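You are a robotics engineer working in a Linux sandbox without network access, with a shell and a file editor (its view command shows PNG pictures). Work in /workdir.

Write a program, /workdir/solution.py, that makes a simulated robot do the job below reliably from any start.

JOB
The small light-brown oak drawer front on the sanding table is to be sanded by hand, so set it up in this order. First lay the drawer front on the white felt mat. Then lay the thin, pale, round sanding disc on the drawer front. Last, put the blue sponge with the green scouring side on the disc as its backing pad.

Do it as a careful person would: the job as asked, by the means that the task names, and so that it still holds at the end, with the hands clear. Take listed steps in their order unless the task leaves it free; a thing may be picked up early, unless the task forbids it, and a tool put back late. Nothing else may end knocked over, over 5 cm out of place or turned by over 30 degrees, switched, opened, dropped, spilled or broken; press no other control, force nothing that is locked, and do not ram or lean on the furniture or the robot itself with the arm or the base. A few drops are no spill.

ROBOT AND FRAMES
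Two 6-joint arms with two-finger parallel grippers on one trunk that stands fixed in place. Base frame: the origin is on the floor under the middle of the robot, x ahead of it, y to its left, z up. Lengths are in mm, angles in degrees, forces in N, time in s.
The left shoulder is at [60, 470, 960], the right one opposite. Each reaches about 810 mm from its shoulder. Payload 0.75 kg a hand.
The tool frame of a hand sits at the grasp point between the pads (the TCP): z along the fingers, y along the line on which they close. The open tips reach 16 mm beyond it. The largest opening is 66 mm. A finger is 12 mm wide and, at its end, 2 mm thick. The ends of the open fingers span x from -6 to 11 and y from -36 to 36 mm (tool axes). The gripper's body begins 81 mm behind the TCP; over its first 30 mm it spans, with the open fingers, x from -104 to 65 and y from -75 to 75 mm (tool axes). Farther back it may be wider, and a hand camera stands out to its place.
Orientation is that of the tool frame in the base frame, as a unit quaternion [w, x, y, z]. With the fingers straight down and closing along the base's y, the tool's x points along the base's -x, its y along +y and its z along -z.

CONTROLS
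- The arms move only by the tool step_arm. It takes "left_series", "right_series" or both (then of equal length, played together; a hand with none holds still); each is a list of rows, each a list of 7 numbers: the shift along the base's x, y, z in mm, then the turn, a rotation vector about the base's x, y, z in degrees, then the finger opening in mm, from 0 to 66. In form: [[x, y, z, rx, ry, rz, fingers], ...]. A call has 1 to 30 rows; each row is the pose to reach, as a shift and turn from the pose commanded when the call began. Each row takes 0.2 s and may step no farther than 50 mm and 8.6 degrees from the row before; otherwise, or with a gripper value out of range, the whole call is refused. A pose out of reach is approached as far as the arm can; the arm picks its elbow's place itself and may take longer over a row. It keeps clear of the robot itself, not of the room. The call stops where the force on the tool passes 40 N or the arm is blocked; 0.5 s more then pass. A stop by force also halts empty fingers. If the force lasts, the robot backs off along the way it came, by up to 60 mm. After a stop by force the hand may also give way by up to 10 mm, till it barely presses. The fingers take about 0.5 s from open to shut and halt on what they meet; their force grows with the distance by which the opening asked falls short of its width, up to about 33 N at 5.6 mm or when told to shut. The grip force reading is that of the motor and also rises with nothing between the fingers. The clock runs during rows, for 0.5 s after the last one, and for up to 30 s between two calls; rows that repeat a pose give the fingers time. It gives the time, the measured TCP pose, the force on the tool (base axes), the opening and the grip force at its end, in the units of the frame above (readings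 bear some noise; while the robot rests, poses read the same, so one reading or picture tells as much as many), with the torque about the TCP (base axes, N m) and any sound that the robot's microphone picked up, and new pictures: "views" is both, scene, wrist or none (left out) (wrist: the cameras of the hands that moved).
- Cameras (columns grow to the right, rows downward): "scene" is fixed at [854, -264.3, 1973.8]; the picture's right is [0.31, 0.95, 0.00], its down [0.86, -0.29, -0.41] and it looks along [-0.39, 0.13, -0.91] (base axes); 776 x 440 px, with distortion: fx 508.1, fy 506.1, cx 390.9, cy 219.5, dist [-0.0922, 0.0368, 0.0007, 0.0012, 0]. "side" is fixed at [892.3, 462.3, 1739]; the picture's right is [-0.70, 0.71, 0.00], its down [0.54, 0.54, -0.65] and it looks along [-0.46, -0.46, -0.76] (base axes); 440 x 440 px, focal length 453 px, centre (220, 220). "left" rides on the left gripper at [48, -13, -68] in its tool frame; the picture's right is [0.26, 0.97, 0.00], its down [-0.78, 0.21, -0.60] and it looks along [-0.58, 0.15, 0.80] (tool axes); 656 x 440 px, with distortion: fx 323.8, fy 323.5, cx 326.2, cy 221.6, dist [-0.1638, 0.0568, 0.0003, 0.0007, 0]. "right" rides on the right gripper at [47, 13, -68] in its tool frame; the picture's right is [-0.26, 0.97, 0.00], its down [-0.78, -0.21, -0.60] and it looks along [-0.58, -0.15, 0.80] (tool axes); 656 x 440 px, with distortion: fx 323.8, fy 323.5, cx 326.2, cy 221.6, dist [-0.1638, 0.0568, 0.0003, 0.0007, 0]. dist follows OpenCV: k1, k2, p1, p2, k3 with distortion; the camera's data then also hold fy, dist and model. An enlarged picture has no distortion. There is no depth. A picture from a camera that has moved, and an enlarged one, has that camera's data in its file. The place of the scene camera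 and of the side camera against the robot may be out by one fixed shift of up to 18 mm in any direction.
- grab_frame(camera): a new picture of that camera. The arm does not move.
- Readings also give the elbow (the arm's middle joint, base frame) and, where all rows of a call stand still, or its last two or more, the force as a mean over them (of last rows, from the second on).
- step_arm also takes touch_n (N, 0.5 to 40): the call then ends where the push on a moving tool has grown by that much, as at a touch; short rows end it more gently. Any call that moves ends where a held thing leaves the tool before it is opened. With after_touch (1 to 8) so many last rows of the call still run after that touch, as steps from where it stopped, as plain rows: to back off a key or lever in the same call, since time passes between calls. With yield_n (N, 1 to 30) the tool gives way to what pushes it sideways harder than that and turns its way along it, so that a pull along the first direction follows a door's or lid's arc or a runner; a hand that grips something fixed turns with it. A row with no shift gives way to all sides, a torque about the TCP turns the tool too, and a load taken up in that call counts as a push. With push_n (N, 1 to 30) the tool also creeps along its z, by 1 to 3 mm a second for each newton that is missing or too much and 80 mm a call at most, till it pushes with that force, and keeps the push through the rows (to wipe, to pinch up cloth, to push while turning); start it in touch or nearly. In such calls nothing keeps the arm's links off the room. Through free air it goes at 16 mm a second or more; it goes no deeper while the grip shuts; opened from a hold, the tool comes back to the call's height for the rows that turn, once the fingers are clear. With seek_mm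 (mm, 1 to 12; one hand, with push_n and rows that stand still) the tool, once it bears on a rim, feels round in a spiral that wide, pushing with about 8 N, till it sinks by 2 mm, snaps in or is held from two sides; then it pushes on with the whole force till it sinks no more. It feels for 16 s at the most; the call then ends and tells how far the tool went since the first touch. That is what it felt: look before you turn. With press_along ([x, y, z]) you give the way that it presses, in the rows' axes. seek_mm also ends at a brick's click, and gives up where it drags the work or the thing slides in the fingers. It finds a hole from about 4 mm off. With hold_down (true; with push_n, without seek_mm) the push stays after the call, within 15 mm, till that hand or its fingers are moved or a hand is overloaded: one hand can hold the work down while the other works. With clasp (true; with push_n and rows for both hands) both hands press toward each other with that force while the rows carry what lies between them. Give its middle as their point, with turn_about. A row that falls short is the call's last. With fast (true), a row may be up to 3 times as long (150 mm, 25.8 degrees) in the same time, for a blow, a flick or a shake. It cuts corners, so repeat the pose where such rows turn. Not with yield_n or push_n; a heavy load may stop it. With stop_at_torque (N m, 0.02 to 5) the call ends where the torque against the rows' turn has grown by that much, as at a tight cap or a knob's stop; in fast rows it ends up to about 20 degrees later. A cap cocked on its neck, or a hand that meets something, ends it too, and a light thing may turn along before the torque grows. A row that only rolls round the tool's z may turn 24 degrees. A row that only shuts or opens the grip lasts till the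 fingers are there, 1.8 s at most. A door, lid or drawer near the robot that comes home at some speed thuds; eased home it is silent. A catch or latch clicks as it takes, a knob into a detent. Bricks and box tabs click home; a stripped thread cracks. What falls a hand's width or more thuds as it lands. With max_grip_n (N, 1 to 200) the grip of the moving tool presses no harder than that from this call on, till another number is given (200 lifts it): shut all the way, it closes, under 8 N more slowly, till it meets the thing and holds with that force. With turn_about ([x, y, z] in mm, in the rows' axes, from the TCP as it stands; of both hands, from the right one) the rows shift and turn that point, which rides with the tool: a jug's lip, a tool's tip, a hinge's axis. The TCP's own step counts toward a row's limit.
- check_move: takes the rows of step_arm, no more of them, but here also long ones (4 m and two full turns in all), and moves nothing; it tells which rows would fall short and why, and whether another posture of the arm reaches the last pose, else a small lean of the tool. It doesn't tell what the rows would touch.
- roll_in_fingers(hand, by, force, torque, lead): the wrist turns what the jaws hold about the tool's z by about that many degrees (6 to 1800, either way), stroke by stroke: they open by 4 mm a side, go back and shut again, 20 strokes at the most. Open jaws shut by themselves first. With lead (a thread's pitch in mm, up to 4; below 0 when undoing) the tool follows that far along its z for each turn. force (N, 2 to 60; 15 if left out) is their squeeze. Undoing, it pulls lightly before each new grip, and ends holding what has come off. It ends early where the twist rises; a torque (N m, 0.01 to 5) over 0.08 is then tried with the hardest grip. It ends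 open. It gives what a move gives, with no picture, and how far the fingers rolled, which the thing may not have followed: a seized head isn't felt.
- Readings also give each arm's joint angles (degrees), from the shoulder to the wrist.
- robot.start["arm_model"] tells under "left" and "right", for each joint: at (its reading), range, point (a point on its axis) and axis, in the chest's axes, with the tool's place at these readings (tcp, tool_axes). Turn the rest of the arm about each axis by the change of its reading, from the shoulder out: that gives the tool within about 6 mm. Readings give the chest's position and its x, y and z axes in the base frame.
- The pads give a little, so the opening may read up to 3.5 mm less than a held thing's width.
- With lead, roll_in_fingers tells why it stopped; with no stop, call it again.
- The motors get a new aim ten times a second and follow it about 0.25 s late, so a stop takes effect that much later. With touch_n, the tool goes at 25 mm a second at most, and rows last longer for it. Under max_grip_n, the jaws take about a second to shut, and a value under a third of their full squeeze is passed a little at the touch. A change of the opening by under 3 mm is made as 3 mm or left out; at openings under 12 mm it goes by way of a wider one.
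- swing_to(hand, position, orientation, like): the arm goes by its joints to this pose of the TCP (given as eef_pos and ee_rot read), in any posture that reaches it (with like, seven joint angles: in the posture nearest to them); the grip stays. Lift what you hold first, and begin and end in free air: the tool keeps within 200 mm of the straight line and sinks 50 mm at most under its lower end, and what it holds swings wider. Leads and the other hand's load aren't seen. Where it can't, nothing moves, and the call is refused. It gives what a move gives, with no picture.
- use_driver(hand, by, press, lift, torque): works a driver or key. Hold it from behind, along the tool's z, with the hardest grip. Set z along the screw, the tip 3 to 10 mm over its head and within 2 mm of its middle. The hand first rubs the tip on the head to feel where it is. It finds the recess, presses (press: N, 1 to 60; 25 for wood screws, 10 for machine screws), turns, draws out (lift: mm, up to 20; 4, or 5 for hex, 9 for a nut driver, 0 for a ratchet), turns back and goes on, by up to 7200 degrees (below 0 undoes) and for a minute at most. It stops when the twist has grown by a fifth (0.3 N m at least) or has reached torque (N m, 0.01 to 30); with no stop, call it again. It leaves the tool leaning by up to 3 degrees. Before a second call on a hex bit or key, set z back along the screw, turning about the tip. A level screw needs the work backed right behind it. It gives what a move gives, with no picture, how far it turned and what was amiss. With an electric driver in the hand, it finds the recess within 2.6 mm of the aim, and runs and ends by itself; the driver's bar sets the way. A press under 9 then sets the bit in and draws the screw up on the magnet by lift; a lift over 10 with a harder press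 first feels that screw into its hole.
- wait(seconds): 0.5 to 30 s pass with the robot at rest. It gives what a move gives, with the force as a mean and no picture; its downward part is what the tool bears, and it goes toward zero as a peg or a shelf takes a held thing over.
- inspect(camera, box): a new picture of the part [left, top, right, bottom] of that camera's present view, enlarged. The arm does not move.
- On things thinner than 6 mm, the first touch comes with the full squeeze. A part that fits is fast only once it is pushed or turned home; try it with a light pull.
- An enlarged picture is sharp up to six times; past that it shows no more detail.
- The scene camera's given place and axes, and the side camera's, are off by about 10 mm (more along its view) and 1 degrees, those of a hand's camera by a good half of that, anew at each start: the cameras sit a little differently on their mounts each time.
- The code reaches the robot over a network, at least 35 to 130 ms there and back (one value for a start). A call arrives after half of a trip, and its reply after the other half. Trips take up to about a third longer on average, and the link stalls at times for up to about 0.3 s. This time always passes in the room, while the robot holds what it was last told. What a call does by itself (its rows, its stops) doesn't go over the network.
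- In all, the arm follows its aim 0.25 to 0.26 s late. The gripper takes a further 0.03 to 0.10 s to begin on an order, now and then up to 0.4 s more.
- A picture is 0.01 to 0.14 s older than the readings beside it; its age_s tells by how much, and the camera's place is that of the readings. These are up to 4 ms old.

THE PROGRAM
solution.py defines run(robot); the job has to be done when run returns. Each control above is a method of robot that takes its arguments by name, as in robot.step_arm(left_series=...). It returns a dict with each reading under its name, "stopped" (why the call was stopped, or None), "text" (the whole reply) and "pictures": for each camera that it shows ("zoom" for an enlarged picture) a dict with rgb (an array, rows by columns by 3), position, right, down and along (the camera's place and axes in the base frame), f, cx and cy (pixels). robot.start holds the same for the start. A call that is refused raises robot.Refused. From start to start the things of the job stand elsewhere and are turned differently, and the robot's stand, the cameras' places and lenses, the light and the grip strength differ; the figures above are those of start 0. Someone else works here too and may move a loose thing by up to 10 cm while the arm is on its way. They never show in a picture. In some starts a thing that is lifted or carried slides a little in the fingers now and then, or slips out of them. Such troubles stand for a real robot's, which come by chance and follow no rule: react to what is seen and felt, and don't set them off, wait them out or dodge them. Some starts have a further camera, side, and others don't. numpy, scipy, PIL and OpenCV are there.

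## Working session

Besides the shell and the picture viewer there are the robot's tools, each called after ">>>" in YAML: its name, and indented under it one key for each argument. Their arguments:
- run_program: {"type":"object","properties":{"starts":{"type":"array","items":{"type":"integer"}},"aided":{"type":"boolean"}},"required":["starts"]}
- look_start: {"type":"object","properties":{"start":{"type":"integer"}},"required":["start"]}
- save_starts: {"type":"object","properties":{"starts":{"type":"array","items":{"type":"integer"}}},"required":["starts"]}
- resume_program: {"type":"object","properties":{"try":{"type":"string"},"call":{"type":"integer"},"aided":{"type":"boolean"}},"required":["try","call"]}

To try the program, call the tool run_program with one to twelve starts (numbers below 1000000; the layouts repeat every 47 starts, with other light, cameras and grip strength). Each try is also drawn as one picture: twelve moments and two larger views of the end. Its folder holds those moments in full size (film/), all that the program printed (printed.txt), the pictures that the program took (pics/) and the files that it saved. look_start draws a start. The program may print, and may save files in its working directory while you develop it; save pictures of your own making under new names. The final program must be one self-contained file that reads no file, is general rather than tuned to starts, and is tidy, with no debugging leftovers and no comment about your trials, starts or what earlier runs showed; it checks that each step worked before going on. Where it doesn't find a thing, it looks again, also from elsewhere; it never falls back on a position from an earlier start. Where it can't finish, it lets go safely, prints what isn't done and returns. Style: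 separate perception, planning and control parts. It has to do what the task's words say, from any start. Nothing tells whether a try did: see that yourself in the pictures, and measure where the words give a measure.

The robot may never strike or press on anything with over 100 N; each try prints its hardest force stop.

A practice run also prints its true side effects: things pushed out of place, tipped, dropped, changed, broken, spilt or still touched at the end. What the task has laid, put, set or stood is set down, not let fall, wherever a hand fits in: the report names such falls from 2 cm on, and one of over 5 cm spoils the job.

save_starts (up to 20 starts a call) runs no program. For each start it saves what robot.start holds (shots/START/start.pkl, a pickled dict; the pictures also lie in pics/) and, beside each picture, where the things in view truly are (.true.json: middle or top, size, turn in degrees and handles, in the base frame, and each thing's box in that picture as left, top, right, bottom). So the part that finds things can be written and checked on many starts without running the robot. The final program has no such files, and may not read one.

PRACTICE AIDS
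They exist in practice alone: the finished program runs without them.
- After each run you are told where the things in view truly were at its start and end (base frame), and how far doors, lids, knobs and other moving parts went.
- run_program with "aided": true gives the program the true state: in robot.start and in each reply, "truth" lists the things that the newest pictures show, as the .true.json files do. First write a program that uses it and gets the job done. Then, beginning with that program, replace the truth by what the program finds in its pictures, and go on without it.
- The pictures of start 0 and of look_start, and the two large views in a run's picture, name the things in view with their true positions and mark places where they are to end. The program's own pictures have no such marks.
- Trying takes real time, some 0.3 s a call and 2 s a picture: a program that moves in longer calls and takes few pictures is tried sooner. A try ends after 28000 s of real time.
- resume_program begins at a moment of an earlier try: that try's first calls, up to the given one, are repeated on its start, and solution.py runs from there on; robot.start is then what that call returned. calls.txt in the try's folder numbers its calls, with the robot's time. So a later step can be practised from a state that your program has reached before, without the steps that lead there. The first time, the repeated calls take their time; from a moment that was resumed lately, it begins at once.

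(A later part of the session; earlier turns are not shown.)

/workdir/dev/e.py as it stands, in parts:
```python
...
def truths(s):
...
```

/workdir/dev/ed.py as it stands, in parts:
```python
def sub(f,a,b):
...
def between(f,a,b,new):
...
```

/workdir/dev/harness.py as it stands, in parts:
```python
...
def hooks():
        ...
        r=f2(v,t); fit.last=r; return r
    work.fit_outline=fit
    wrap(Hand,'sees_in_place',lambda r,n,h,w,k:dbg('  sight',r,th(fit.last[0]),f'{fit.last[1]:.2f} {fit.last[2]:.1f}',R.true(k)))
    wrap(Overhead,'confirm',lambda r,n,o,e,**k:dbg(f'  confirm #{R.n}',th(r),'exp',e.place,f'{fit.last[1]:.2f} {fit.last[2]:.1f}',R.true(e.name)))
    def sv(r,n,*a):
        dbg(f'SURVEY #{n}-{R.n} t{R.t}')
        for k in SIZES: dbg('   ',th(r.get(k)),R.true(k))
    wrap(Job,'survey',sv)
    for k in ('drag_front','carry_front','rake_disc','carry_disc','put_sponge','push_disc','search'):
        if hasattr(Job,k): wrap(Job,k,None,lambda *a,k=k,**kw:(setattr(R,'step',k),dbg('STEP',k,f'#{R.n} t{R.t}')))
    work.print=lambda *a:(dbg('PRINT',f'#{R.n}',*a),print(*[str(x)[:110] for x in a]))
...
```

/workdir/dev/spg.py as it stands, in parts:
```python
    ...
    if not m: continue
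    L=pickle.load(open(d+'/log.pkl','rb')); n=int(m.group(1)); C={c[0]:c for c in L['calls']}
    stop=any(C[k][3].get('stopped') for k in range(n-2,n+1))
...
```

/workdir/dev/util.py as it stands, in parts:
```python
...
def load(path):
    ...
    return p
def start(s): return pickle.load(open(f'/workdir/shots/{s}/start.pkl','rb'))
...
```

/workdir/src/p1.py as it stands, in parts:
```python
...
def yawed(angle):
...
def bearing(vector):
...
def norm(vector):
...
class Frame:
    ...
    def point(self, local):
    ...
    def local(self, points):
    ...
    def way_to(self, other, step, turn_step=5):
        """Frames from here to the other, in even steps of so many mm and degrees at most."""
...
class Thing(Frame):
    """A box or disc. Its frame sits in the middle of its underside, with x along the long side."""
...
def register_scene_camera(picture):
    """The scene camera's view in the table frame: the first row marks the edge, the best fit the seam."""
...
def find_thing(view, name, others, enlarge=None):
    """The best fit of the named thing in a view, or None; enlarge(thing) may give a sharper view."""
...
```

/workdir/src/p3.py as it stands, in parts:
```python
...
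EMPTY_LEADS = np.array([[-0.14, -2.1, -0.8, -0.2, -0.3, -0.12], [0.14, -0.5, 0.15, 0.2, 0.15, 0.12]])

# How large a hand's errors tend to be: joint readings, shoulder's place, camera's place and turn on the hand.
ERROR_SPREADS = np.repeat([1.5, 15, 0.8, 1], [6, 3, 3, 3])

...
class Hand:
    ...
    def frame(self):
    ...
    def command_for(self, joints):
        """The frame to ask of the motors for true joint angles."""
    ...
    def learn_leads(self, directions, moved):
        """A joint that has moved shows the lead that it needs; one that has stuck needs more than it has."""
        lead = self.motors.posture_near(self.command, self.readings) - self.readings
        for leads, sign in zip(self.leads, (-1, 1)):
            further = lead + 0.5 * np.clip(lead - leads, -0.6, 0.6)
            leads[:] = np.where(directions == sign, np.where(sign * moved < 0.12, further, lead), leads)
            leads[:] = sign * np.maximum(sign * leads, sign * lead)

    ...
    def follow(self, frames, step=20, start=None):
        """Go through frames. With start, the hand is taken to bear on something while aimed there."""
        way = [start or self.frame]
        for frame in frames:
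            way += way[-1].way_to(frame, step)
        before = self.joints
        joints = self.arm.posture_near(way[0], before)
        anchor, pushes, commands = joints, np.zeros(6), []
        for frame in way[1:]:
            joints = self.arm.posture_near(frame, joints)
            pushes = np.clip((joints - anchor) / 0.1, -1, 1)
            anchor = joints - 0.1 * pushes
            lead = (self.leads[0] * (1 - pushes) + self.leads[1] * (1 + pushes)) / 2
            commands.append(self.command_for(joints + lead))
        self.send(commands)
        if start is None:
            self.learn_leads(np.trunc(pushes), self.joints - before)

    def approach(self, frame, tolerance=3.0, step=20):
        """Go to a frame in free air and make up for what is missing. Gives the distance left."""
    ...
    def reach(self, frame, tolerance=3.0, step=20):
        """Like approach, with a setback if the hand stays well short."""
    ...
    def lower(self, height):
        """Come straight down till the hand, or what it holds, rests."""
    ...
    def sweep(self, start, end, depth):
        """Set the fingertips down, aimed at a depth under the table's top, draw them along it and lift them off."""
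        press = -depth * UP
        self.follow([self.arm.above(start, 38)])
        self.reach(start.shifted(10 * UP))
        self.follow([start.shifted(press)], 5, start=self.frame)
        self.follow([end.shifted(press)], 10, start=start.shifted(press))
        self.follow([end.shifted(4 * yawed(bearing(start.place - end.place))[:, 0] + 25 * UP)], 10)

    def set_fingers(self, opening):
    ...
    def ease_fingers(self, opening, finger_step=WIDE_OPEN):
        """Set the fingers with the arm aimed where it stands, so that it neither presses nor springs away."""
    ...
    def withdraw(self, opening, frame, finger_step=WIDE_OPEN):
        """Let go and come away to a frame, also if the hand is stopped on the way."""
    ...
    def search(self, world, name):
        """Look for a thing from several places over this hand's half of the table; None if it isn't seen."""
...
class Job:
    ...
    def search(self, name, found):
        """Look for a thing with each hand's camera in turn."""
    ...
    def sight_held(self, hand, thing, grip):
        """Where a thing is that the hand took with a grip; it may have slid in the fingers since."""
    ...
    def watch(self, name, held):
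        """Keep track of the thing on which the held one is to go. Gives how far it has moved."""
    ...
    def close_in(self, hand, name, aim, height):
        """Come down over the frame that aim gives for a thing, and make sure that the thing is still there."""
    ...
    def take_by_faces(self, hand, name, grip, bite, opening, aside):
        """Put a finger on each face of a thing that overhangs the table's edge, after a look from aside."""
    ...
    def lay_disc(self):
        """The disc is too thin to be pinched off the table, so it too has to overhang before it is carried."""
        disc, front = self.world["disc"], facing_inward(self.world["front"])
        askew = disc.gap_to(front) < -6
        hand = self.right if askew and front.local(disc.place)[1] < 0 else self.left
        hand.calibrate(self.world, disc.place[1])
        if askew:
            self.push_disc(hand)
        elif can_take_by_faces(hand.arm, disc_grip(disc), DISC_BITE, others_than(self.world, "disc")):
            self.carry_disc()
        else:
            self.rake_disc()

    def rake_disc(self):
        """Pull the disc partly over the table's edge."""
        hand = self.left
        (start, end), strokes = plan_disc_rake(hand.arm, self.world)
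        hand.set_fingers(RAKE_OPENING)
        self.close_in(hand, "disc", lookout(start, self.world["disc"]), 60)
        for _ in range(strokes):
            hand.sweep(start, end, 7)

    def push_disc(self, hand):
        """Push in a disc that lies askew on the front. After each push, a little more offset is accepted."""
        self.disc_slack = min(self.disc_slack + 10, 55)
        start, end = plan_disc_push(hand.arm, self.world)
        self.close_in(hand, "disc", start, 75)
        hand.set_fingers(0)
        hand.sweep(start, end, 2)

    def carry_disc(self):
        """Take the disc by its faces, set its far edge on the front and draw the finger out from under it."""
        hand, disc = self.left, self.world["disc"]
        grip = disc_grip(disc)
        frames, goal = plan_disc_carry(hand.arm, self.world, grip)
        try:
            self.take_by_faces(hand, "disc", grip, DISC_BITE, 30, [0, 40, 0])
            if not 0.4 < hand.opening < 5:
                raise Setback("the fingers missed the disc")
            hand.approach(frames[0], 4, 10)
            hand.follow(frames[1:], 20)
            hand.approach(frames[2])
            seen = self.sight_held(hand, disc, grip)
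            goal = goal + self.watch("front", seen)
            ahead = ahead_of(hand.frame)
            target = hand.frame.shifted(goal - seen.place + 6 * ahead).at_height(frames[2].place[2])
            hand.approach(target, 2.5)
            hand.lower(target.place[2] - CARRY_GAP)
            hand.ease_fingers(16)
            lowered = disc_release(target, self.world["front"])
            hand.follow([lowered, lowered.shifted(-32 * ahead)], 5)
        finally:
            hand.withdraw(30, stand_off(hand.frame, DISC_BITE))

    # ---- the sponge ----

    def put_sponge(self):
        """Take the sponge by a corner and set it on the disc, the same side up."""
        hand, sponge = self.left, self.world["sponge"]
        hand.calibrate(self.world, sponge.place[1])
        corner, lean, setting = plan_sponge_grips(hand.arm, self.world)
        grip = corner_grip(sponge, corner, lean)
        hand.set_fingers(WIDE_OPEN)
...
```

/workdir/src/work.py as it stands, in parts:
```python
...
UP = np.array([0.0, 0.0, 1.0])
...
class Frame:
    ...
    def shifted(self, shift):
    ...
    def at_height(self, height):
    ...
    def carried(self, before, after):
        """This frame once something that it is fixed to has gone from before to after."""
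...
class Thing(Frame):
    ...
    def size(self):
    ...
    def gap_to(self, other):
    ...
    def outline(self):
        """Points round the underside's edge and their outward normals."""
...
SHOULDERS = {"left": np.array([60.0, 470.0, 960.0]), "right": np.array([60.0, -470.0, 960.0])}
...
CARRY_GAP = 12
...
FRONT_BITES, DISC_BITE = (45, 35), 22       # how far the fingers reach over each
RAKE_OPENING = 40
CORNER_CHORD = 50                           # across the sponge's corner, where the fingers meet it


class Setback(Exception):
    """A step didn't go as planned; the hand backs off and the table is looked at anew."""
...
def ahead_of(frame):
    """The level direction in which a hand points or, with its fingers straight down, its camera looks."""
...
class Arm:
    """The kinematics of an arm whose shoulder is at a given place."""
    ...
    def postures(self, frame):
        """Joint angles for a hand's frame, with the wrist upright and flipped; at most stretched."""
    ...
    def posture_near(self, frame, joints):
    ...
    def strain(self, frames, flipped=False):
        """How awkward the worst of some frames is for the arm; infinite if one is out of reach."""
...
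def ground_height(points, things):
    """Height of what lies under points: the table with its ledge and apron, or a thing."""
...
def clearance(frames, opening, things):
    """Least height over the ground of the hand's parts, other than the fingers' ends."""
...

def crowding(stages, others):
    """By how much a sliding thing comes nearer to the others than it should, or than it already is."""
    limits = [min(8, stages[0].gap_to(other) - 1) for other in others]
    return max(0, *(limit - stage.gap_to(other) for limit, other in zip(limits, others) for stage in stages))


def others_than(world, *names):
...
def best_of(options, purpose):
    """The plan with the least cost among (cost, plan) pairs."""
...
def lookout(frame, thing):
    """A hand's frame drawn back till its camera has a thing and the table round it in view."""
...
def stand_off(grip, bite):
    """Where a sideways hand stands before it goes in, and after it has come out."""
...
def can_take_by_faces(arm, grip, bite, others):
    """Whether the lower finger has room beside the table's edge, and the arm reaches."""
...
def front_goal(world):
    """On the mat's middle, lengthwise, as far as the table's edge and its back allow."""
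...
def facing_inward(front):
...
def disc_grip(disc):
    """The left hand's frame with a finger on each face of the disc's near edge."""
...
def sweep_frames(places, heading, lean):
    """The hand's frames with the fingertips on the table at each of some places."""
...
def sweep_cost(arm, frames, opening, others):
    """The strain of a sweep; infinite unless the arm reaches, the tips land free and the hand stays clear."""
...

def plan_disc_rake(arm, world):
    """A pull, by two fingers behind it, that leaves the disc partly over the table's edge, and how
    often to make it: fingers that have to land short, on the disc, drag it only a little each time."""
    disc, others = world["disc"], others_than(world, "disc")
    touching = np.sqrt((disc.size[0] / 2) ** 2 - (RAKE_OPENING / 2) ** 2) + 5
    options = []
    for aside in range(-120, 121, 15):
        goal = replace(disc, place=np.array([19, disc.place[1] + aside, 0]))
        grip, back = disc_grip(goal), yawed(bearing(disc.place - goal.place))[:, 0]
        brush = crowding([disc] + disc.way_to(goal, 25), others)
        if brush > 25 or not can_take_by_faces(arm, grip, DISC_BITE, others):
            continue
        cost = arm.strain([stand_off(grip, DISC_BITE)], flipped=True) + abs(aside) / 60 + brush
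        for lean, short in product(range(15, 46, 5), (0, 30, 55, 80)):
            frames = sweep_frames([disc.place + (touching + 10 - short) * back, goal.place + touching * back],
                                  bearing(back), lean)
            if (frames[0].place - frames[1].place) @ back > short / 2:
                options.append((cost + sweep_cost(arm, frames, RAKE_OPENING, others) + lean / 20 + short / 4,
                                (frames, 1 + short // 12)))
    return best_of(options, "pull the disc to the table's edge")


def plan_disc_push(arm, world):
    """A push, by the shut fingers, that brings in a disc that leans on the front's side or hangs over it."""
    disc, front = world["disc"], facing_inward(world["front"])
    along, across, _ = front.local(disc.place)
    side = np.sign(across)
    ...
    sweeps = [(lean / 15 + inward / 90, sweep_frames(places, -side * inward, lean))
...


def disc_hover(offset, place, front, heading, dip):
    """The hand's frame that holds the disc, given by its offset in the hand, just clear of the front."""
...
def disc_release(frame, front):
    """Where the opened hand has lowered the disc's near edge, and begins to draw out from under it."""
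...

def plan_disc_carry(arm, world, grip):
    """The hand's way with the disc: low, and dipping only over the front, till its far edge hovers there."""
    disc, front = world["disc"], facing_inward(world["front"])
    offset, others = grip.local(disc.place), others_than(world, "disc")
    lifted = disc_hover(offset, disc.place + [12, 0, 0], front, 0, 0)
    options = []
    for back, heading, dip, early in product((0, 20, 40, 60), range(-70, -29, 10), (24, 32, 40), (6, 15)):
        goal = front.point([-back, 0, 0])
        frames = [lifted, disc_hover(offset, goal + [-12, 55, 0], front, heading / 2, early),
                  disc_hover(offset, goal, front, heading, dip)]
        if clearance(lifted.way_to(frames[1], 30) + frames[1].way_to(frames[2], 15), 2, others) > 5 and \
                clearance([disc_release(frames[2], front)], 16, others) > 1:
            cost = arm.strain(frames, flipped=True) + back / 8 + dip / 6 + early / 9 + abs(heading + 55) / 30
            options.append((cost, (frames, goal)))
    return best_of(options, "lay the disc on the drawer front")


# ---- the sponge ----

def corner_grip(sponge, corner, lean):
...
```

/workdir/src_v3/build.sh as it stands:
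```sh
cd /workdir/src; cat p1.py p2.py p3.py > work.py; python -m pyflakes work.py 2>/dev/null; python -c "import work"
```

```bash
cd /workdir/dev; cat > carr.py <<'EOF'
import sys,glob,re,numpy as np
for d in sorted(sum([glob.glob(f'/workdir/runs/{a}_start*') for a in sys.argv[1:]],[])):
    try: t=open(d+'/dbg.txt').read()
    except: continue
    for m in re.finditer(r'STEP carry_disc.*?(?=SURVEY)',t,re.S):
        L=m.group(0).split('\n')
        k=[i for i,l in enumerate(L) if 'fingers (0,)' in l]
        if not k or k[0]+3>=len(L): continue
        out=[]
        for l in L[k[0]+1:k[0]+4]:
            q=re.search(r'q \[(.*?)\]',l); e=re.search(r'(reach \d|follow) +err \[(.*?)\]',l)
            if q and e: out.append(f"{e.group(1)[-1]} {np.linalg.norm(np.array(e.group(2).split(),float)):3.0f} [{' '.join(q.group(1).split()[3:])}]")
        print(d.split('/')[-1][:15].ljust(15),' | '.join(out))
EOF
python carr.py 033 034 036; cat mc.py | head -60
```

```text
033_start471    1   3 [70 -75 -126] | w   4 [-101 -27 0] | 1   2 [-104 -27 2]
033_start473    1   2 [67 -79 -114] | w   3 [-89 -27 -14] | 1   2 [-90 -27 -14]
033_start479    1   1 [64 -75 -118] | w   4 [-81 -21 -19] | 1   2 [-83 -22 -18]
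033_start484    1   1 [66 -74 -122] | w   2 [-89 -18 -8] | 1   2 [-93 -18 -6]
033_start487    1   2 [70 -79 -116] | w   5 [-89 -28 -14] | 3   1 [-90 -27 -14]
033_start489    1   2 [63 -74 -119] | w   4 [-99 -31 -4] | 1   2 [-100 -32 -5]
033_start492    1   1 [71 -79 -120] | w   1 [-90 -28 -13] | 1   1 [-91 -28 -14]
033_start497    1   2 [75 -80 -123] | w   4 [-103 -19 6] | 1   2 [-105 -20 7]
033_start503    1   1 [65 -74 -121] | w   7 [-105 -27 5] | 1   1 [-108 -28 7]
033_start940    1   2 [60 -73 -116] | w   3 [-86 -23 -15] | 1   2 [-89 -23 -13]
033_start962    1   1 [70 -78 -119] | w   2 [-88 -27 -15] | 1   2 [-91 -28 -13]
033_start965    1   2 [66 -73 -124] | w   5 [-100 -32 -5] | 1   2 [-100 -32 -4]
034_start1412   1   1 [66 -74 -121] | w   2 [-98 -30 -5] | 1   2 [-100 -31 -4]
034_start1414   1   1 [68 -79 -116] | w   4 [-91 -28 -12] | 2   1 [-90 -27 -13]
034_start1415   1   1 [75 -78 -128] | w   5 [-97 -24 -4] | 2   2 [-96 -24 -5]
034_start1416   1   2 [68 -75 -123] | w   6 [-106 -27 5] | 1   1 [-106 -27 5]
034_start1417   1   1 [71 -79 -119] | w   1 [-88 -28 -15] | 1   1 [-88 -28 -16]
034_start1418   1   2 [68 -74 -124] | w   1 [-114 -25 16] | 1   1 [-116 -26 17]
034_start1420   1   1 [54 -74 -111] | w   8 [-104 -28 4] | 2   2 [-105 -28 3]
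034_start1421   1   3 [59 -74 -115] | w   6 [-106 -28 4] | 1   3 [-105 -28 5]
034_start1422   1   2 [71 -80 -117] | w   5 [-87 -26 -16] | 1   1 [-89 -26 -14]
034_start1423   2   1 [59 -70 -120] | w   7 [-119 -19 23] | 1   2 [-118 -19 22]
034_start1425   1   2 [51 -74 -109] | w   7 [-99 -31 -5] | 1   2 [-100 -32 -4]
034_start1426   1   2 [72 -74 -130] | w   4 [-117 -25 19] | 1   2 [-118 -25 19]
036_start37     1   1 [71 -79 -120] | w  22 [-24 -10 -69] | 6 143 [-12 -29 -85]
036_start38     1   3 [56 -69 -118] | w  27 [-20 -9 -71] | 6 100 [-9 -3 -93]
036_start38     1   2 [59 -69 -121] | w   5 [-114 -32 13] | 2   3 [-115 -33 14]
036_start40     1   3 [54 -70 -116] | w   2 [-115 -31 16] | 1   0 [-115 -32 15]
from e import *
import collections
rng=np.random.default_rng(int(sys.argv[2]) if len(sys.argv)>2 else 0)
which=sys.argv[1]
def moved(W,k):
    for _ in range(200):
        a=rng.uniform(0,360); d=rng.uniform(50,100)
        t=W[k].shifted(d*yawed(a)[:,0]); P=t.outline()[0]
        if P[:,0].min()<min(-5,W[k].outline()[0][:,0].min()): continue
        if ((P[:,0]>252)&(P[:,1]>17)).any(): continue
        if all(t.gap_to(o)>5 for o in others_than(W,k)): return t
res=collections.Counter()
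for s in range(34):
    org,W0=truths(s); L=Arm('left',SHOULDERS['left']-org); Rr=Arm('right',SHOULDERS['right']-org)
    for rep in range(int(sys.argv[3]) if len(sys.argv)>3 else 4):
        W=dict(W0)
        if which in('disc','sponge'): W['front']=front_goal(W)
        if which=='sponge': W['disc']=replace(W['disc'],place=W['front'].place+[-10,0,21])
        t=moved(W,which)
        if t is None: continue
        W[which]=t
        try:
            if which=='front':
                if not front_bite(Rr,W): p,st=plan_front_drag(Rr,W); W['front']=st[-1]
                assert front_bite(Rr,W)
            if which=='mat':
                p,st=plan_front_drag(Rr,W); W['front']=st[-1]; b=front_bite(Rr,W); assert b
                plan_front_carry(Rr,W,W['front'],front_grip(W['front'],b))
            if which=='disc':
                if not can_take_by_faces(L,disc_grip(t),DISC_BITE,others_than(W,'disc')):
                    fr,n=plan_disc_rake(L,W); res[n]+=1; b=ahead_of(fr[0]); W['disc']=replace(t,place=(fr[1].place-64*b)*[1,1,0])
                plan_disc_carry(L,W,disc_grip(W['disc']))
            if which=='sponge':
                plan_sponge_grips(L,W)
            res['ok']+=1
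        except (Setback,AssertionError) as e:
            res[str(e)]+=1; arm=Rr if which in('front','mat') else L
            print(s,t.place,f'yaw {t.yaw:.0f} dist {norm((t.place-arm.shoulder)[:2]):.0f}',e,'sp',W['sponge'].place[:2])
print(res)
```

```bash
cd /workdir/dev; cat > leads.py <<'EOF'
import sys,glob,pickle,numpy as np,re
np.set_printoptions(precision=1,suppress=True,linewidth=200)
A=[]
for d in sorted(sum([glob.glob(f'/workdir/runs/{a}_start*') for a in sys.argv[1:]],[])):
    try: L=pickle.load(open(d+'/log.pkl','rb'))
    except: continue
    for side,n,depth,contact,err,q,lead in L['moves']:
        if not contact: A.append((d.split('/')[-1],n,q,lead,err))
X=np.array([a[3] for a in A]); print(len(X))
for p in (0,0.2,1,5,50,95,99,99.8,100): print(p,np.percentile(X,p,axis=0))
for a in A:
    if abs(a[3]).max()>6: print(a[0],a[1],a[2].round(),a[3],a[4])
EOF
python leads.py 029 033 034 036 | cut -c1-170 | head -40
cat > sing.py <<'EOF'
from e import *
import glob,re
for d in sorted(sum([glob.glob(f'/workdir/runs/{a}_start*') for a in ('033','034','036')],[]))[::2]+['/workdir/runs/036_start37']:
    L=pickle.load(open(d+'/log.pkl','rb')); t=open(d+'/dbg.txt').read(); org=L['org']
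    t=t[:t.index('STEP carry_disc')]; t=t[t.rindex('SURVEY'):]
    W={}
    for k,p,y in re.findall(r'    (\w+) \[(.*?)\] yaw (\S+)',t): W[k]=Thing(np.array(p.split(),float),yawed(float(y)),k)
    arm=Arm('left',SHOULDERS['left']-org); g=disc_grip(W['disc'])
    fr,goal=plan_disc_carry(arm,W,g)
    way=[fr[0]]
    for f in fr[1:]: way+=way[-1].way_to(f,8,2)
    J=np.array([arm.postures(f)[1] for f in way])
    dip=lambda f:-np.degrees(np.arcsin(f.axes[2,2]))
    print(d.split('/')[-1],org[:2],'head',[round(bearing(ahead_of(f))) for f in fr[1:]],'dip',[round(dip(f)) for f in fr[1:]],'back',round((W['front'].place-goal)[0]),'min bend',abs(J[:,4]).min().round(1),'end',J[-1,3:].round())
EOF
python sing.py
```

```text
0
033_start471 [448.5 -43. ] head [-35, -70] dip [6, 24] back 0 min bend 16.4 end [-103.  -27.    2.]
033_start479 [448.5  57. ] head [-30, -60] dip [6, 24] back 0 min bend 19.2 end [-82. -22. -18.]
033_start487 [398.5   7. ] head [-35, -70] dip [6, 24] back 0 min bend 24.0 end [-88. -30. -17.]
033_start492 [398.5   7. ] head [-35, -70] dip [6, 24] back 0 min bend 21.3 end [-89. -27. -14.]
033_start503 [448.5 -43. ] head [-35, -70] dip [6, 24] back 0 min bend 16.0 end [-105.  -27.    4.]
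033_start962 [398.5   7. ] head [-35, -70] dip [6, 24] back 0 min bend 24.0 end [-88. -29. -17.]
034_start1412 [448.5   7. ] head [-30, -60] dip [6, 24] back 0 min bend 16.1 end [-85. -19. -15.]
034_start1415 [398.5 -43. ] head [-35, -70] dip [6, 24] back 0 min bend 16.1 end [-94. -23.  -6.]
034_start1417 [398.5   7. ] head [-35, -70] dip [6, 24] back 0 min bend 21.8 end [-88. -27. -15.]
034_start1420 [448.5 -43. ] head [-35, -70] dip [6, 24] back 0 min bend 16.2 end [-105.  -27.    4.]
034_start1422 [398.5   7. ] head [-35, -70] dip [6, 24] back 0 min bend 21.0 end [-88. -27. -15.]
034_start1425 [448.5   7. ] head [-35, -70] dip [6, 24] back 0 min bend 21.4 end [-98. -30.  -6.]
036_start37 [398.5 -93. ] head [-35, -70] dip [6, 24] back 0 min bend 9.9 end [-108.  -20.   10.]
036_start40 [498.5 -43. ] head [-30, -60] dip [6, 24] back 0 min bend 7.6 end [-118.  -19.   22.]
036_start37 [398.5 -93. ] head [-35, -70] dip [6, 24] back 0 min bend 9.9 end [-108.  -20.   10.]Traceback (most recent call last):
  File "/workdir/dev/leads.py", line 10, in <module>
    for p in (0,0.2,1,5,50,95,99,99.8,100): print(p,np.percentile(X,p,axis=0))
                                                    ~~~~~~~~~~~~~^^^^^^^^^^^^
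    return _quantile_unchecked(
        a, q, axis, out, overwrite_input, method, keepdims, weights)
    return _ureduce(a,
                    func=_quantile_ureduce_func,
    ...<5 lines>...
                    overwrite_input=overwrite_input,
                    method=method)
    r = func(a, **kwargs)
    result = _quantile(arr,
                       quantiles=q,
    ...<2 lines>...
                       out=out,
                       weights=wgt)
    slices_having_nans = np.isnan(arr[-1, ...])
                                  ~~~^^^^^^^^^
IndexError: index -1 is out of bounds for axis 0 with size 0
```

```bash
cd /workdir/dev; sed -i '1i import sys; sys.path.insert(0,"/workdir/src")' leads.py; python leads.py 029 033 034 036 2>&1 | cut -c1-170 | head -34
```

```text
2034
0 [-16.7  -4.1 -69.8 -86.  -43.6 -89.6]
0.2 [ -8.3  -3.8 -44.5 -26.6  -1.5 -42.7]
1 [-0.5 -3.4 -2.1 -1.7 -1.2 -1. ]
5 [-0.3 -2.9 -1.5 -1.1 -0.9 -0.6]
50 [ 0.  -0.5 -0.7 -0.1 -0.2 -0. ]
95 [0.3 0.3 0.4 0.6 0.6 0.7]
99 [0.5 0.7 0.8 1.  0.9 1.2]
99.8 [ 0.8 16.3  1.2 46.4 27.6 27.8]
100 [ 1.  41.5  1.7 88.1 54.3 82.9]
036_start37 122 [ 54.  28.  89. -24. -10. -69.] [ -4.9   3.3 -13.6 -86.  -10.8  81. ] [-10.4  13.4 -14.7]
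036_start37 123 [ 53.  28.  88.   1.  -4. -96.] [ -8.6   6.5 -24.7 -16.7  32.4   8.5] [ 10.6  31.  -22.2]
036_start37 124 [  47.   34.   74.    3.  -37. -109.] [ -7.    4.6 -21.4  50.9  22.5 -50.8] [ 90.1  43.3 158.5]
036_start37 125 [ 57.  37.  70.  -6. -27. -90.] [ -8.1  -0.7 -14.1 -52.4  29.5  50.7] [ -8.  -60.2 119.1]
036_start37 126 [ 49.  31.  79.  -5. -39. -94.] [ -8.1   0.3 -16.3  23.5  27.6 -23.1] [ 51.4  29.8 157.1]
036_start37 127 [  49.   28.   82.    6.  -31. -102.] [ -8.3   3.7 -21.5  88.1  21.6 -89.6] [ 66.4  45.  132.9]
036_start37 128 [ 49.  33.  75. -12. -29. -85.] [ -7.9   3.1 -20.   -9.   30.1   7.4] [ 59.3  11.4 129.5]
036_start38 116 [ 45.  32.  84. -20.  -9. -71.] [ -3.9   3.3 -14.6  81.8  26.6 -86.2] [ -7.6  17.7 -18.4]
036_start38 117 [  44.   32.   83.   23.   -5. -116.] [ -6.9   6.4 -27.4 -59.   12.9  51.3] [ 10.9  37.4 -22.7]
036_start38 118 [ 42.  30.  80. -16. -10. -82.] [ -7.1  11.5 -36.5  18.8  14.  -24.3] [31.8 38.9 44. ]
036_start38 119 [ 42.  30.  79.   0.  -5. -98.] [ -7.3  16.6 -45.1  80.2   7.5 -84.6] [36.5 47.6 31.7]
036_start38 120 [ 42.  34.  76. -34.   3. -61.] [ -8.   18.  -50.5  -3.6 -15.3  -1.9] [ 40.9  47.7 -14.2]
036_start38 121 [ 44.  18.  90.  -9.  -4. -94.] [-10.6  35.  -69.8 -27.3 -43.6  29.2] [-17.9  61.   82.3]
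036_start38 122 [ 44.  18.  89.  -9.  -3. -93.] [-13.6  41.5 -67.1  48.1  54.3 -44. ] [-21.1  58.9  78.4]
036_start38 125 [ 66.  36.  82. -15. -41. -84.] [-16.7  36.6 -63.9 -82.5  -7.3  82.9] [-220.9 -130.2   65. ]
```

```bash
cd /workdir/dev; cat > sing2.py <<'EOF'
from e import *
def ways(arm,W,grip):
    disc, front = W["disc"], facing_inward(W["front"])
    offset, others = grip.local(disc.place), others_than(W, "disc")
    lifted = disc_hover(offset, disc.place + [12, 0, 0], front, 0, 0)
    out=[]
    for heading,dip,share,early,aside,inw in product((-70,-60),(24,),(0.5,0.7,0.85,1),(0,6),(55,75),(-12,-30)):
        goal=front.point([0,0,0])
        fr=[lifted,disc_hover(offset,goal+[inw,aside,0],front,heading*share,early),disc_hover(offset,goal,front,heading,dip)]
        way=lifted.way_to(fr[1],30)+fr[1].way_to(fr[2],15)
        c=clearance(way,2,others); J=np.array([arm.postures(f)[1] for f in way])
        out.append(((heading,share,early,aside,inw),c,abs(J[:,4]).min(),arm.strain(way,True)))
    return out
res={}
for mx,my in product((460,510,560),(35,-15,-65,-115)):
  for dy in (190,290):
    org=np.array([mx-61.5,my+22,920]); arm=Arm('left',SHOULDERS['left']-org)
    W={'mat':Thing(np.array([61.5,-22,0]),np.eye(3),'mat')}; W['front']=front_goal(W); W['disc']=Thing(np.array([21,dy,0.]),np.eye(3),'disc')
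    o=ways(arm,W,disc_grip(W['disc']))
    for k,c,b,s in o: res.setdefault(k,[]).append((c,b,s))
for k,v in res.items():
    v=np.array(v)
    if v[:,0].min()>0: print(k,'clear',v[:,0].min().round(),'bend',np.percentile(v[:,1],[0,25,50]),'inf',np.isinf(v[:,2]).sum())
EOF
python sing2.py
```

```text
(-70, 0.5, 0, 55, -12) clear 29.0 bend [12.1 16.6 21.1] inf 0
(-70, 0.5, 0, 55, -30) clear 38.0 bend [12.1 16.6 21. ] inf 0
(-70, 0.5, 0, 75, -12) clear 29.0 bend [12.6 17.2 21.7] inf 0
(-70, 0.5, 0, 75, -30) clear 38.0 bend [12.6 17.1 21.6] inf 0
(-70, 0.5, 6, 55, -12) clear 32.0 bend [10.3 14.5 18.8] inf 0
(-70, 0.5, 6, 55, -30) clear 40.0 bend [10.2 14.5 18.8] inf 0
(-70, 0.5, 6, 75, -12) clear 32.0 bend [10.8 15.2 19.5] inf 0
(-70, 0.5, 6, 75, -30) clear 40.0 bend [10.8 15.1 19.5] inf 0
(-70, 0.7, 0, 55, -12) clear 0.0 bend [15.8 20.3 25.3] inf 0
(-70, 0.7, 0, 55, -30) clear 18.0 bend [15.7 20.2 25.1] inf 0
(-70, 0.7, 0, 75, -12) clear 0.0 bend [16.1 20.8 25.8] inf 0
(-70, 0.7, 0, 75, -30) clear 18.0 bend [15.9 20.7 25.6] inf 0
(-70, 0.7, 6, 55, -12) clear 26.0 bend [14.8 19.1 23.9] inf 0
(-70, 0.7, 6, 55, -30) clear 37.0 bend [14.7 19.  23.8] inf 0
(-70, 0.7, 6, 75, -12) clear 26.0 bend [15.4 19.6 24.7] inf 0
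(-70, 0.7, 6, 75, -30) clear 37.0 bend [15.2 19.5 24.5] inf 0
(-70, 0.85, 0, 55, -30) clear 2.0 bend [17.8 23.6 27.9] inf 0
(-70, 0.85, 0, 75, -30) clear 0.0 bend [18.  24.1 28. ] inf 0
(-70, 0.85, 6, 55, -12) clear 8.0 bend [17.5 23.1 27.5] inf 0
(-70, 0.85, 6, 55, -30) clear 22.0 bend [17.2 22.7 27.3] inf 0
(-70, 0.85, 6, 75, -12) clear 4.0 bend [17.8 23.8 27.8] inf 0
(-70, 0.85, 6, 75, -30) clear 20.0 bend [17.6 23.5 27.6] inf 0
(-60, 0.5, 0, 55, -12) clear 0.0 bend [ 3.6  7.9 12. ] inf 0
(-60, 0.5, 0, 55, -30) clear 0.0 bend [ 3.7  7.8 12. ] inf 0
(-60, 0.5, 0, 75, -12) clear 40.0 bend [ 3.8  8.  12.3] inf 0
(-60, 0.5, 0, 75, -30) clear 40.0 bend [ 4.   7.9 12.3] inf 0
(-60, 0.5, 6, 55, -12) clear 17.0 bend [ 2.5  7.  10.7] inf 0
(-60, 0.5, 6, 55, -30) clear 17.0 bend [ 2.2  7.  10.7] inf 0
(-60, 0.5, 6, 75, -12) clear 51.0 bend [ 3.1  7.3 11.1] inf 0
(-60, 0.5, 6, 75, -30) clear 51.0 bend [ 2.9  7.2 11.1] inf 0
(-60, 0.7, 0, 55, -12) clear 18.0 bend [ 6.1  9.  13.8] inf 0
(-60, 0.7, 0, 55, -30) clear 43.0 bend [ 6.1  9.  13.7] inf 0
(-60, 0.7, 0, 75, -12) clear 18.0 bend [ 6.3  9.6 14. ] inf 0
(-60, 0.7, 0, 75, -30) clear 39.0 bend [ 5.5  8.9 14. ] inf 0
(-60, 0.7, 6, 55, -12) clear 36.0 bend [ 4.2  8.4 13.2] inf 0
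(-60, 0.7, 6, 55, -30) clear 49.0 bend [ 4.3  8.4 13.2] inf 0
(-60, 0.7, 6, 75, -12) clear 36.0 bend [ 4.6  8.6 13.6] inf 0
(-60, 0.7, 6, 75, -30) clear 55.0 bend [ 4.7  8.6 13.5] inf 0
(-60, 0.85, 0, 55, -12) clear 2.0 bend [ 6.3 11.5 14.9] inf 0
(-60, 0.85, 0, 55, -30) clear 18.0 bend [ 6.3 11.4 14.8] inf 0
(-60, 0.85, 0, 75, -12) clear 2.0 bend [ 6.3 11.9 15. ] inf 0
(-60, 0.85, 0, 75, -30) clear 18.0 bend [ 6.3 11.3 15. ] inf 0
(-60, 0.85, 6, 55, -12) clear 30.0 bend [ 6.3 10.7 14.7] inf 0
(-60, 0.85, 6, 55, -30) clear 36.0 bend [ 6.3 10.6 14.6] inf 0
(-60, 0.85, 6, 75, -12) clear 30.0 bend [ 5.8 10.9 14.9] inf 0
(-60, 0.85, 6, 75, -30) clear 36.0 bend [ 5.8 10.7 14.8] inf 0
(-60, 1, 0, 55, -30) clear 2.0 bend [ 6.3 12.7 16. ] inf 0
(-60, 1, 0, 75, -30) clear 0.0 bend [ 6.3 12.7 16.2] inf 0
(-60, 1, 6, 55, -12) clear 8.0 bend [ 6.3 12.8 16.3] inf 0
(-60, 1, 6, 55, -30) clear 34.0 bend [ 6.3 12.7 16.1] inf 0
(-60, 1, 6, 75, -12) clear 8.0 bend [ 6.3 12.8 16.5] inf 0
(-60, 1, 6, 75, -30) clear 30.0 bend [ 6.3 12.7 16.3] inf 0
```

```bash
cd /workdir/dev; ls ../runs/035_start38/pics | sed -n '1,12p' | tr '\n' ' '; cat > trk.py <<'EOF'
from e import *
import glob
d=sys.argv[1]; v=None
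for f in sorted(glob.glob(f'/workdir/runs/{d}/pics/*_scene.png')):
    try: p=util.load(f[:-4])
    except Exception as e:
        p=dict(p0); p['rgb']=cv2.imread(f)[:,:,::-1].copy()
    p0=p
    if v is None:
        if '000' in f.split('/')[-1]: continue
        v=register_scene_camera(p)
    v=replace(v,picture=p); t=find_thing(v,'disc',[])
    print(f.split('/')[-1][:3],None if t is None else t.place[:2],end='; ')
EOF
python trk.py 035_start38; echo; python trk.py 035_start40
```

```text
000_left.json 000_left.png 000_right.json 000_right.png 000_scene.json 000_scene.png 000_side.json 000_side.png 003_scene.json 003_scene.png 004_zoom.json 004_zoom.png 003 [146.7 214.9]; 029 [146.9 214.9]; 050 [147.  215.3]; 076 [147.1 215.5]; 114 [146.7 215.2]; 153 [146.1 214.9]; 195 [142.7 214.6]; 231 [142.3 214.8]; 265 [141.  215.1]; 300 [140.4 214.4]; 337 [140.3 214.3]; 376 [129.1 218.4]; 397 [ 22.  249.3]; 431 [ 54.8 -17.8]; 463 [ 51.4 -10.7]; 
003 [154.9 226. ]; 029 [155.7 225.8]; 069 [154.5 227.5]; 109 [153.5 224.2]; 147 [138.5 228. ]; 170 [ 21.7 274.3]; 205 [57.1 -8.2]; 237 None; 
```

```bash
cd /workdir/dev; python - <<'EOF'
from e import *
st=util.start(0)
print([j['range'] for j in st['arm_model']['left']['joints']] if 'joints' in st['arm_model']['left'] else st['arm_model']['left'])
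EOF
cat > lay.py <<'EOF'
from e import *
EXTRA={34:((510,-65),(597,121),(495,348)),35:((510,-115),(507,140),(572,310)),36:((510,-115),(539,55),(512,326)),37:((460,-115),(479,173),(561,397)),
38:((560,-65),(646,172),(586,380)),39:((510,-65),(538,95),(580,236)),40:((560,-65),(655,183),(667,336)),41:((510,-15),(578,158),(482,319)),42:((560,-65),(570,86),(557,326)),
43:((460,-65),(491,143),(465,311)),44:((510,-65),(560,152),(625,371)),45:((510,-65),(520,142),(533,370))}
def layout(s):
    if s<34: return truths(s)
    m,d,p=EXTRA[s]; org=np.array([m[0]-61.5,m[1]+22,920.]); T=lambda q,k:Thing(np.r_[q,920.]-org,np.eye(3),k)
    return org,dict(mat=T(m,'mat'),front=T(m,'front'),disc=T(d,'disc'),sponge=T(p,'sponge'))
if __name__=='__main__':
  for s in range(46):
    org,W=layout(s); L=Arm('left',SHOULDERS['left']-org); W['front']=front_goal(W)
    fr,n=plan_disc_rake(L,W)[:2]
    q=L.postures(fr[0])[0]; dist=norm((W['disc'].place-L.shoulder)[:2])
    if dist>590: print(s,W['disc'].place[:2],f'dist {dist:.0f} strokes {n} lean {np.degrees(np.arccos(-fr[0].axes[2,2])):.0f} head {bearing(ahead_of(fr[0])):.0f} elbow {q[2]:.0f}')
EOF
python lay.py
```

```text
{'at': [49.87, 6.85, 0.0, 69.1, -0.02, 104.71, 49.81], 'range': [[-175.0, 175.0], [-104.0, 70.0], [0.0, 0.0], [2.0, 178.0], [-175.0, 175.0], [-105.0, 126.0], [-175.0, 175.0]], 'point': [[60.0, 470.0, -48.0], [60.0, 470.0, 0.0], [60.0, 470.0, 0.0], [121.2, 397.4, 290.8], [246.2, 249.1, 339.3], [308.7, 174.9, 363.6], [308.0, 175.9, 258.9]], 'axis': [[0.0, 0.0, -1.0], [0.7646, 0.6445, 0.0], [0.0, 0.0, 0.0], [0.7646, 0.6445, 0.0], [-0.6252, 0.7417, -0.2428], [0.7646, 0.6446, 0.0004], [0.0071, -0.0089, 0.9999]], 'slides': [False, False, False, False, False, False, False], 'tcp': [307.4, 176.7, 163.9], 'tool_axes': [[-1.0, 0.0001, 0.0063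], [0.0002, 1.0, 0.0089], [-0.0063, 0.0089, -0.9999]]}
0 [166.5 150. ] dist 614 strokes 1 lean 45 head 0 elbow 56
1 [ 88.5 162. ] dist 592 strokes 1 lean 40 head 0 elbow 56
9 [173.5 146. ] dist 622 strokes 3 lean 40 head 0 elbow 57
13 [120.5 188. ] dist 647 strokes 1 lean 45 head -24 elbow 42
20 [105.5 181. ] dist 595 strokes 1 lean 40 head 0 elbow 55
21 [153.5 172. ] dist 640 strokes 1 lean 45 head -18 elbow 45
24 [ 81.5 151. ] dist 593 strokes 1 lean 40 head 0 elbow 55
26 [106.5 207. ] dist 610 strokes 1 lean 45 head 0 elbow 54
27 [165.5 171. ] dist 638 strokes 1 lean 45 head -22 elbow 45
31 [130.5 134. ] dist 643 strokes 1 lean 45 head -28 elbow 44
32 [160.5 150. ] dist 632 strokes 1 lean 45 head -12 elbow 49
34 [148.5 164. ] dist 640 strokes 1 lean 45 head -19 elbow 44
36 [ 90.5 148. ] dist 634 strokes 1 lean 45 head -32 elbow 49
38 [147.5 215. ] dist 657 strokes 3 lean 45 head -13 elbow 51
39 [ 89.5 138. ] dist 608 strokes 1 lean 45 head 0 elbow 54
40 [156.5 226. ] dist 661 strokes 3 lean 45 head -12 elbow 50
41 [129.5 151. ] dist 605 strokes 1 lean 45 head 0 elbow 59
42 [ 71.5 129. ] dist 638 strokes 1 lean 45 head -30 elbow 47
44 [111.5 195. ] dist 593 strokes 1 lean 40 head 0 elbow 57
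```

```bash
cd /workdir/dev; cat > rk.py <<'EOF'
import sys,glob,re,numpy as np
rows=[]
for d in sorted(sum([glob.glob(f'/workdir/runs/{a}_start*') for a in sys.argv[2:]],[])):
    try: t=open(d+'/dbg.txt').read()
    except: continue
    for m in re.finditer(r'STEP rake_disc(.*?)SURVEY.*?    disc [^\n]*?true \[(.*?)\]',t,re.S):
        L=m.group(1).split('\n'); k=[i for i,l in enumerate(L) if 'follow C' in l]
        if len(k)<2: continue
        g=lambda l,p:np.array(re.search(p+r' \[(.*?)\]',l).group(1).split(),float)
        c=re.search(r'confirm.*true \[(.*?)\]',m.group(1))
        a,b=L[k[0]],L[k[1]]
        x=float(m.group(2).split()[0])
        rows.append((x,g(b,'err')[2],f"{d.split('/')[-1]:14s} n{len(k)//2} {L[k[0]-1][8:9]} x {float(c.group(1).split()[0]) if c else 0:4.0f}->{x:4.0f} elb {g(a,'q')[2]:3.0f} dz {g(a,'err')[2]:4.1f} {g(b,'err')[2]:4.1f} F {g(a,'F').astype(int)} {g(b,'F').astype(int)}"))
e=np.array([r[1] for r in rows]); print(len(rows),'end dz pct',np.percentile(e,[5,25,50,75,95]))
for x,dz,s in rows:
    if sys.argv[1]=='all' or x>27 or dz>9.5: print(s)
EOF
python rk.py bad 026 027 028 029 033 034 036
```

```text
67 end dz pct [7.3  7.65 8.   8.3  9.07]
027_start10    n1 4 x   86->  54 elb  56 dz  6.6  9.2 F [-5  2  7] [19 -9  1]
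033_start489   n1 1 x   94-> 156 elb  56 dz  9.7  8.1 F [10 -5 17] [19 -9  4]
034_start1416  n1 2 x   78->  94 elb  62 dz  8.8  9.7 F [11 -8 18] [ 19 -12   4]
036_start38    n1 6 x  108-> 102 elb  49 dz  8.4 13.2 F [ 6 -2  6] [ 16 -12  -2]
036_start40    n3 3 x  156-> 144 elb  49 dz  9.6  7.6 F [ 16 -10  11] [ 17 -10   0]
```

```bash
cd /workdir; rm -rf src_v4; cp -r src src_v4; PYTHONPATH=/workdir/dev:$PYTHONPATH python - <<'EOF'
from ed import *
between('p2.py','def plan_disc_rake(arm, world):','def plan_disc_push(','''def disc_rakes(arm, disc, others):
    """Pulls, by two fingers behind it, that leave the disc partly over the table's edge; with their costs."""
    touching = np.sqrt((disc.size[0] / 2) ** 2 - (RAKE_OPENING / 2) ** 2) + 5
    for aside in range(-120, 121, 15):
        goal = replace(disc, place=np.array([19, disc.place[1] + aside, 0]))
        grip, back = disc_grip(goal), yawed(bearing(disc.place - goal.place))[:, 0]
        brush = crowding([disc] + disc.way_to(goal, 25), others)
        if brush > 25 or not can_take_by_faces(arm, grip, DISC_BITE, others):
            continue
        cost = arm.strain([stand_off(grip, DISC_BITE)], flipped=True) + abs(aside) / 60 + brush
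        for lean in range(15, 46, 5):
            places = [disc.place + (touching + 10) * back, goal.place + touching * back]
            frames = sweep_frames(places, bearing(back), lean)
            yield cost + sweep_cost(arm, frames, RAKE_OPENING, others) + lean / 20, (frames, RAKE_OPENING)


def disc_nudges(arm, disc, others):
    """Short slanting pushes, by the shut fingers, that bring the disc nearer; with their costs."""
    outward, radius = bearing(disc.place - arm.shoulder), disc.size[0] / 2
    for slant in range(-70, 71, 10):
        back = yawed(outward / 2 + slant)[:, 0]
        goal = disc.shifted(-NUDGE * back)
        brush = crowding([disc] + disc.way_to(goal, 25), others)
        if brush > 25 or goal.place[0] < 19:
            continue
        for heading, lean in product((outward, outward / 2), range(15, 46, 5)):
            frames = sweep_frames([disc.place + (radius + 16) * back, goal.place + (radius + 3) * back], heading, lean)
            yield abs(slant) / 10 + brush + sweep_cost(arm, frames, 0, others) + lean / 20, (frames, 0)


def plan_disc_pull(arm, world):
    """A sweep and the fingers' opening for it: a rake or, where the fingers can't get behind the disc, a nudge."""
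    disc, others = world["disc"], others_than(world, "disc")
    nudges = [(cost + 6, plan) for cost, plan in disc_nudges(arm, disc, others)]
    return best_of([*disc_rakes(arm, disc, others), *nudges], "pull the disc to the table's edge")


''')
sub('p2.py','RAKE_OPENING = 40\n','RAKE_OPENING = 40\nNUDGE = 45\n')
between('p2.py','def plan_disc_carry(arm, world, grip):','# ---- the sponge ----','''def plan_disc_carry(arm, world, grip):
    """The hand's way with the disc, till its far edge hovers over the front. The hand stays low, and it
    turns before it dips, so that the wrist is never straight."""
    disc, front = world["disc"], facing_inward(world["front"])
    offset, others = grip.local(disc.place), others_than(world, "disc")
    lifted = disc_hover(offset, disc.place + [12, 0, 0], front, 0, 0)
    options = []
    for back, heading, dip, early in product((0, 20, 40, 60), range(-70, -29, 10), (24, 32, 40), (6, 15)):
        goal = front.point([-back, 0, 0])
        turned = disc_hover(offset, goal + [-22, 60, 0], front, 0.8 * heading, early)
        hover = disc_hover(offset, goal, front, heading, dip)
        way = [lifted] + lifted.way_to(turned, 40, 8) + turned.way_to(hover, 15)
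        if clearance(way, 2, others) > 5 and clearance([disc_release(hover, front)], 16, others) > 1:
            cost = 2 * arm.strain(way, flipped=True) + back / 8 + dip / 6 + early / 9 + abs(heading + 55) / 30
            options.append((cost, ((lifted, turned, hover), goal)))
    return best_of(options, "lay the disc on the drawer front")


''')
sub('p3.py','''
# How large a hand's errors''','''LONGEST_LEAD = 6
JOINT_STEP = 9      # degrees a row that a joint keeps up with

# How large a hand's errors''')
sub('p3.py','''        for leads, sign in zip(self.leads, (-1, 1)):
''','''        if abs(lead).max() > LONGEST_LEAD:      # held back by more than friction
            return
        for leads, sign in zip(self.leads, (-1, 1)):
''')
sub('p3.py','''            joints = self.arm.posture_near(frame, joints)
            pushes''','''            last, joints = joints, self.arm.posture_near(frame, joints)
            pushes''')
sub('p3.py','''            commands.append(self.command_for(joints + lead))
''','''            steps = np.linspace(last, joints, 2 + int(abs(joints - last).max() / JOINT_STEP))[1:]
            commands += [self.command_for(angles + lead) for angles in steps]
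''')
sub('p3.py','''        self.reach(start.shifted(10 * UP))
''','''        self.reach(start.shifted(10 * UP))
        self.leads = np.clip(self.leads, EMPTY_LEADS - 0.6, EMPTY_LEADS + 0.6)      # more would lift the tips off
''')
between('p3.py','    def rake_disc(self):','    def push_disc(','''    def pull_disc(self):
        """Bring the disc toward the table's edge, and partly over it."""
        hand = self.left
        (start, end), opening = plan_disc_pull(hand.arm, self.world)
        self.close_in(hand, "disc", lookout(start, self.world["disc"]), 60)
        hand.set_fingers(opening)
        hand.sweep(start, end, 7)

''')
sub('p3.py','self.rake_disc()','self.pull_disc()')
between('p3.py','        frames, goal = plan_disc_carry(','    # ---- the sponge ----','''        (lifted, turned, hover), goal = plan_disc_carry(hand.arm, self.world, grip)
        try:
            self.take_by_faces(hand, "disc", grip, DISC_BITE, 30, [0, 40, 0])
            if not 0.4 < hand.opening < 5:
                raise Setback("the fingers missed the disc")
            hand.approach(lifted, 4, 10)
            hand.follow([turned, hover], 20)
            hand.reach(hover)
            seen = self.sight_held(hand, disc, grip)
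            goal = goal + self.watch("front", seen)
            ahead = ahead_of(hand.frame)
            target = hand.frame.shifted(goal - seen.place + 6 * ahead).at_height(hover.place[2])
            hand.approach(target, 2.5)
            hand.lower(target.place[2] - CARRY_GAP)
            hand.ease_fingers(16)
            lowered = disc_release(target, self.world["front"])
            hand.follow([lowered, lowered.shifted(-32 * ahead)], 5)
        finally:
            if hand.holding:
                held = disc.carried(grip, hand.frame)
                hand.lower(hand.frame.place[2] - room_below(hand.frame, held, others_than(self.world, "disc")))
            hand.withdraw(30, stand_off(hand.frame, DISC_BITE))

''')
sub('p2.py','''def crowding(stages, others):''','''def room_below(frame, held, others):
    """How far a hand can come down before it, or the thin thing that it holds, meets the ground."""
    edge = held.outline()[0]
    return max(0, min((edge[:, 2] - ground_height(edge, others)).min(), clearance([frame], 2, others) - 3))


def crowding(stages, others):''')
EOF
sh src/build.sh; awk 'length>120{print FILENAME": "FNR": "length": "$0}' src/work.py
sed -i "s/'rake_disc'/'pull_disc'/" dev/harness.py; sed -i 's/STEP rake_disc/STEP (?:rake|pull)_disc/' dev/rk.py; grep -n "rake" dev/faults.py
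cd dev; cat > mc2.py <<'EOF'
from lay import *
import collections
from multiprocessing import Pool
def moved(W,k,rng):
    for _ in range(200):
        a=rng.uniform(0,360); d=rng.uniform(50,100)
        t=W[k].shifted(d*yawed(a)[:,0]); P=t.outline()[0]
        if P[:,0].min()<min(-5,W[k].outline()[0][:,0].min()): continue
        if ((P[:,0]>252)&(P[:,1]>17)).any(): continue
        if all(t.gap_to(o)>5 for o in others_than(W,k)): return t
def one(s):
    rng=np.random.default_rng(s); out=[]
    org,W0=layout(s); L=Arm('left',SHOULDERS['left']-org)
    for rep in range(int(sys.argv[1])):
        W=dict(W0); W['front']=front_goal(W)
        if rep: W['disc']=moved(W,'disc',rng) or W['disc']
        t=W['disc']; seq=''
        try:
            for _ in range(6):
                if can_take_by_faces(L,disc_grip(W['disc']),DISC_BITE,others_than(W,'disc')): break
                fr,op=plan_disc_pull(L,W); b=(fr[0].place-fr[1].place); b/=norm(b)
                seq+='R' if op else f'n{bearing(b):.0f}'
                W['disc']=replace(t,place=(fr[1].place-(64 if op else 65.5)*b)*[1,1,0])
            else: seq+='LOOP'
            info=''
            if rep==0:
                t0=time.time(); fr,goal=plan_disc_carry(L,W,disc_grip(W['disc'])); t0=time.time()-t0
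                way=[fr[0]]+fr[0].way_to(fr[1],8,2)+fr[1].way_to(fr[2],8,2); J=np.array([L.postures(f)[1] for f in way])
                info=(round(bearing(ahead_of(fr[2]))),round(-np.degrees(np.arcsin(fr[2].axes[2,2]))),round((W['front'].place-goal)[0]),int(abs(J[:,4]).min())//3*3)
        except Setback as e: seq+=' FAIL'; info=''
        out.append((s,rep,t.place[:2],seq,info,W['sponge'].place[:2]))
    return out
if __name__=='__main__':
    C=collections.Counter(); I=collections.Counter()
    with Pool(2) as p:
        for o in p.imap(one,range(46)):
            for s,rep,pl,seq,info,sp in o:
                C[('base' if rep==0 else 'moved',seq.count('n'),'FAIL' in seq or 'LOOP' in seq)]+=1
                if rep==0: I[info]+=1
                if (rep==0 and seq!='R') or 'FAIL' in seq or 'LOOP' in seq: print(s,rep,pl,seq,'sp',sp)
    print(sorted(C.items())); print(I)
EOF
time python mc2.py 6
```

```text
32:            once(work,'plan_disc_rake',p)
9 0 [173.5 146. ] n-33R sp [109.5 377. ]
13 1 [144.1 129.5]  FAIL sp [191.5 372. ]
13 5 [149.6 123.8]  FAIL sp [191.5 372. ]
38 0 [147.5 215. ] n17R sp [ 87.5 423. ]
38 2 [132.4 134.7] n33n11 FAIL sp [ 87.5 423. ]
38 3 [185.6 150.6]  FAIL sp [ 87.5 423. ]
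40 0 [156.5 226. ] n27R sp [168.5 379. ]
[(('base', 0, False), 43), (('base', 1, False), 3), (('moved', 0, False), 197), (('moved', 0, True), 3), (('moved', 1, False), 20), (('moved', 2, False), 5), (('moved', 2, True), 1), (('moved', 3, False), 4)]
Counter({(-70, 24, 0, 24): 26, (-70, 24, 0, 27): 8, (-70, 24, 0, 18): 5, (-70, 24, 0, 15): 3, (-60, 24, 0, 21): 2, (-70, 24, 0, 21): 2})
real	0m36.229s
user	1m10.605s
sys	0m0.101s
```

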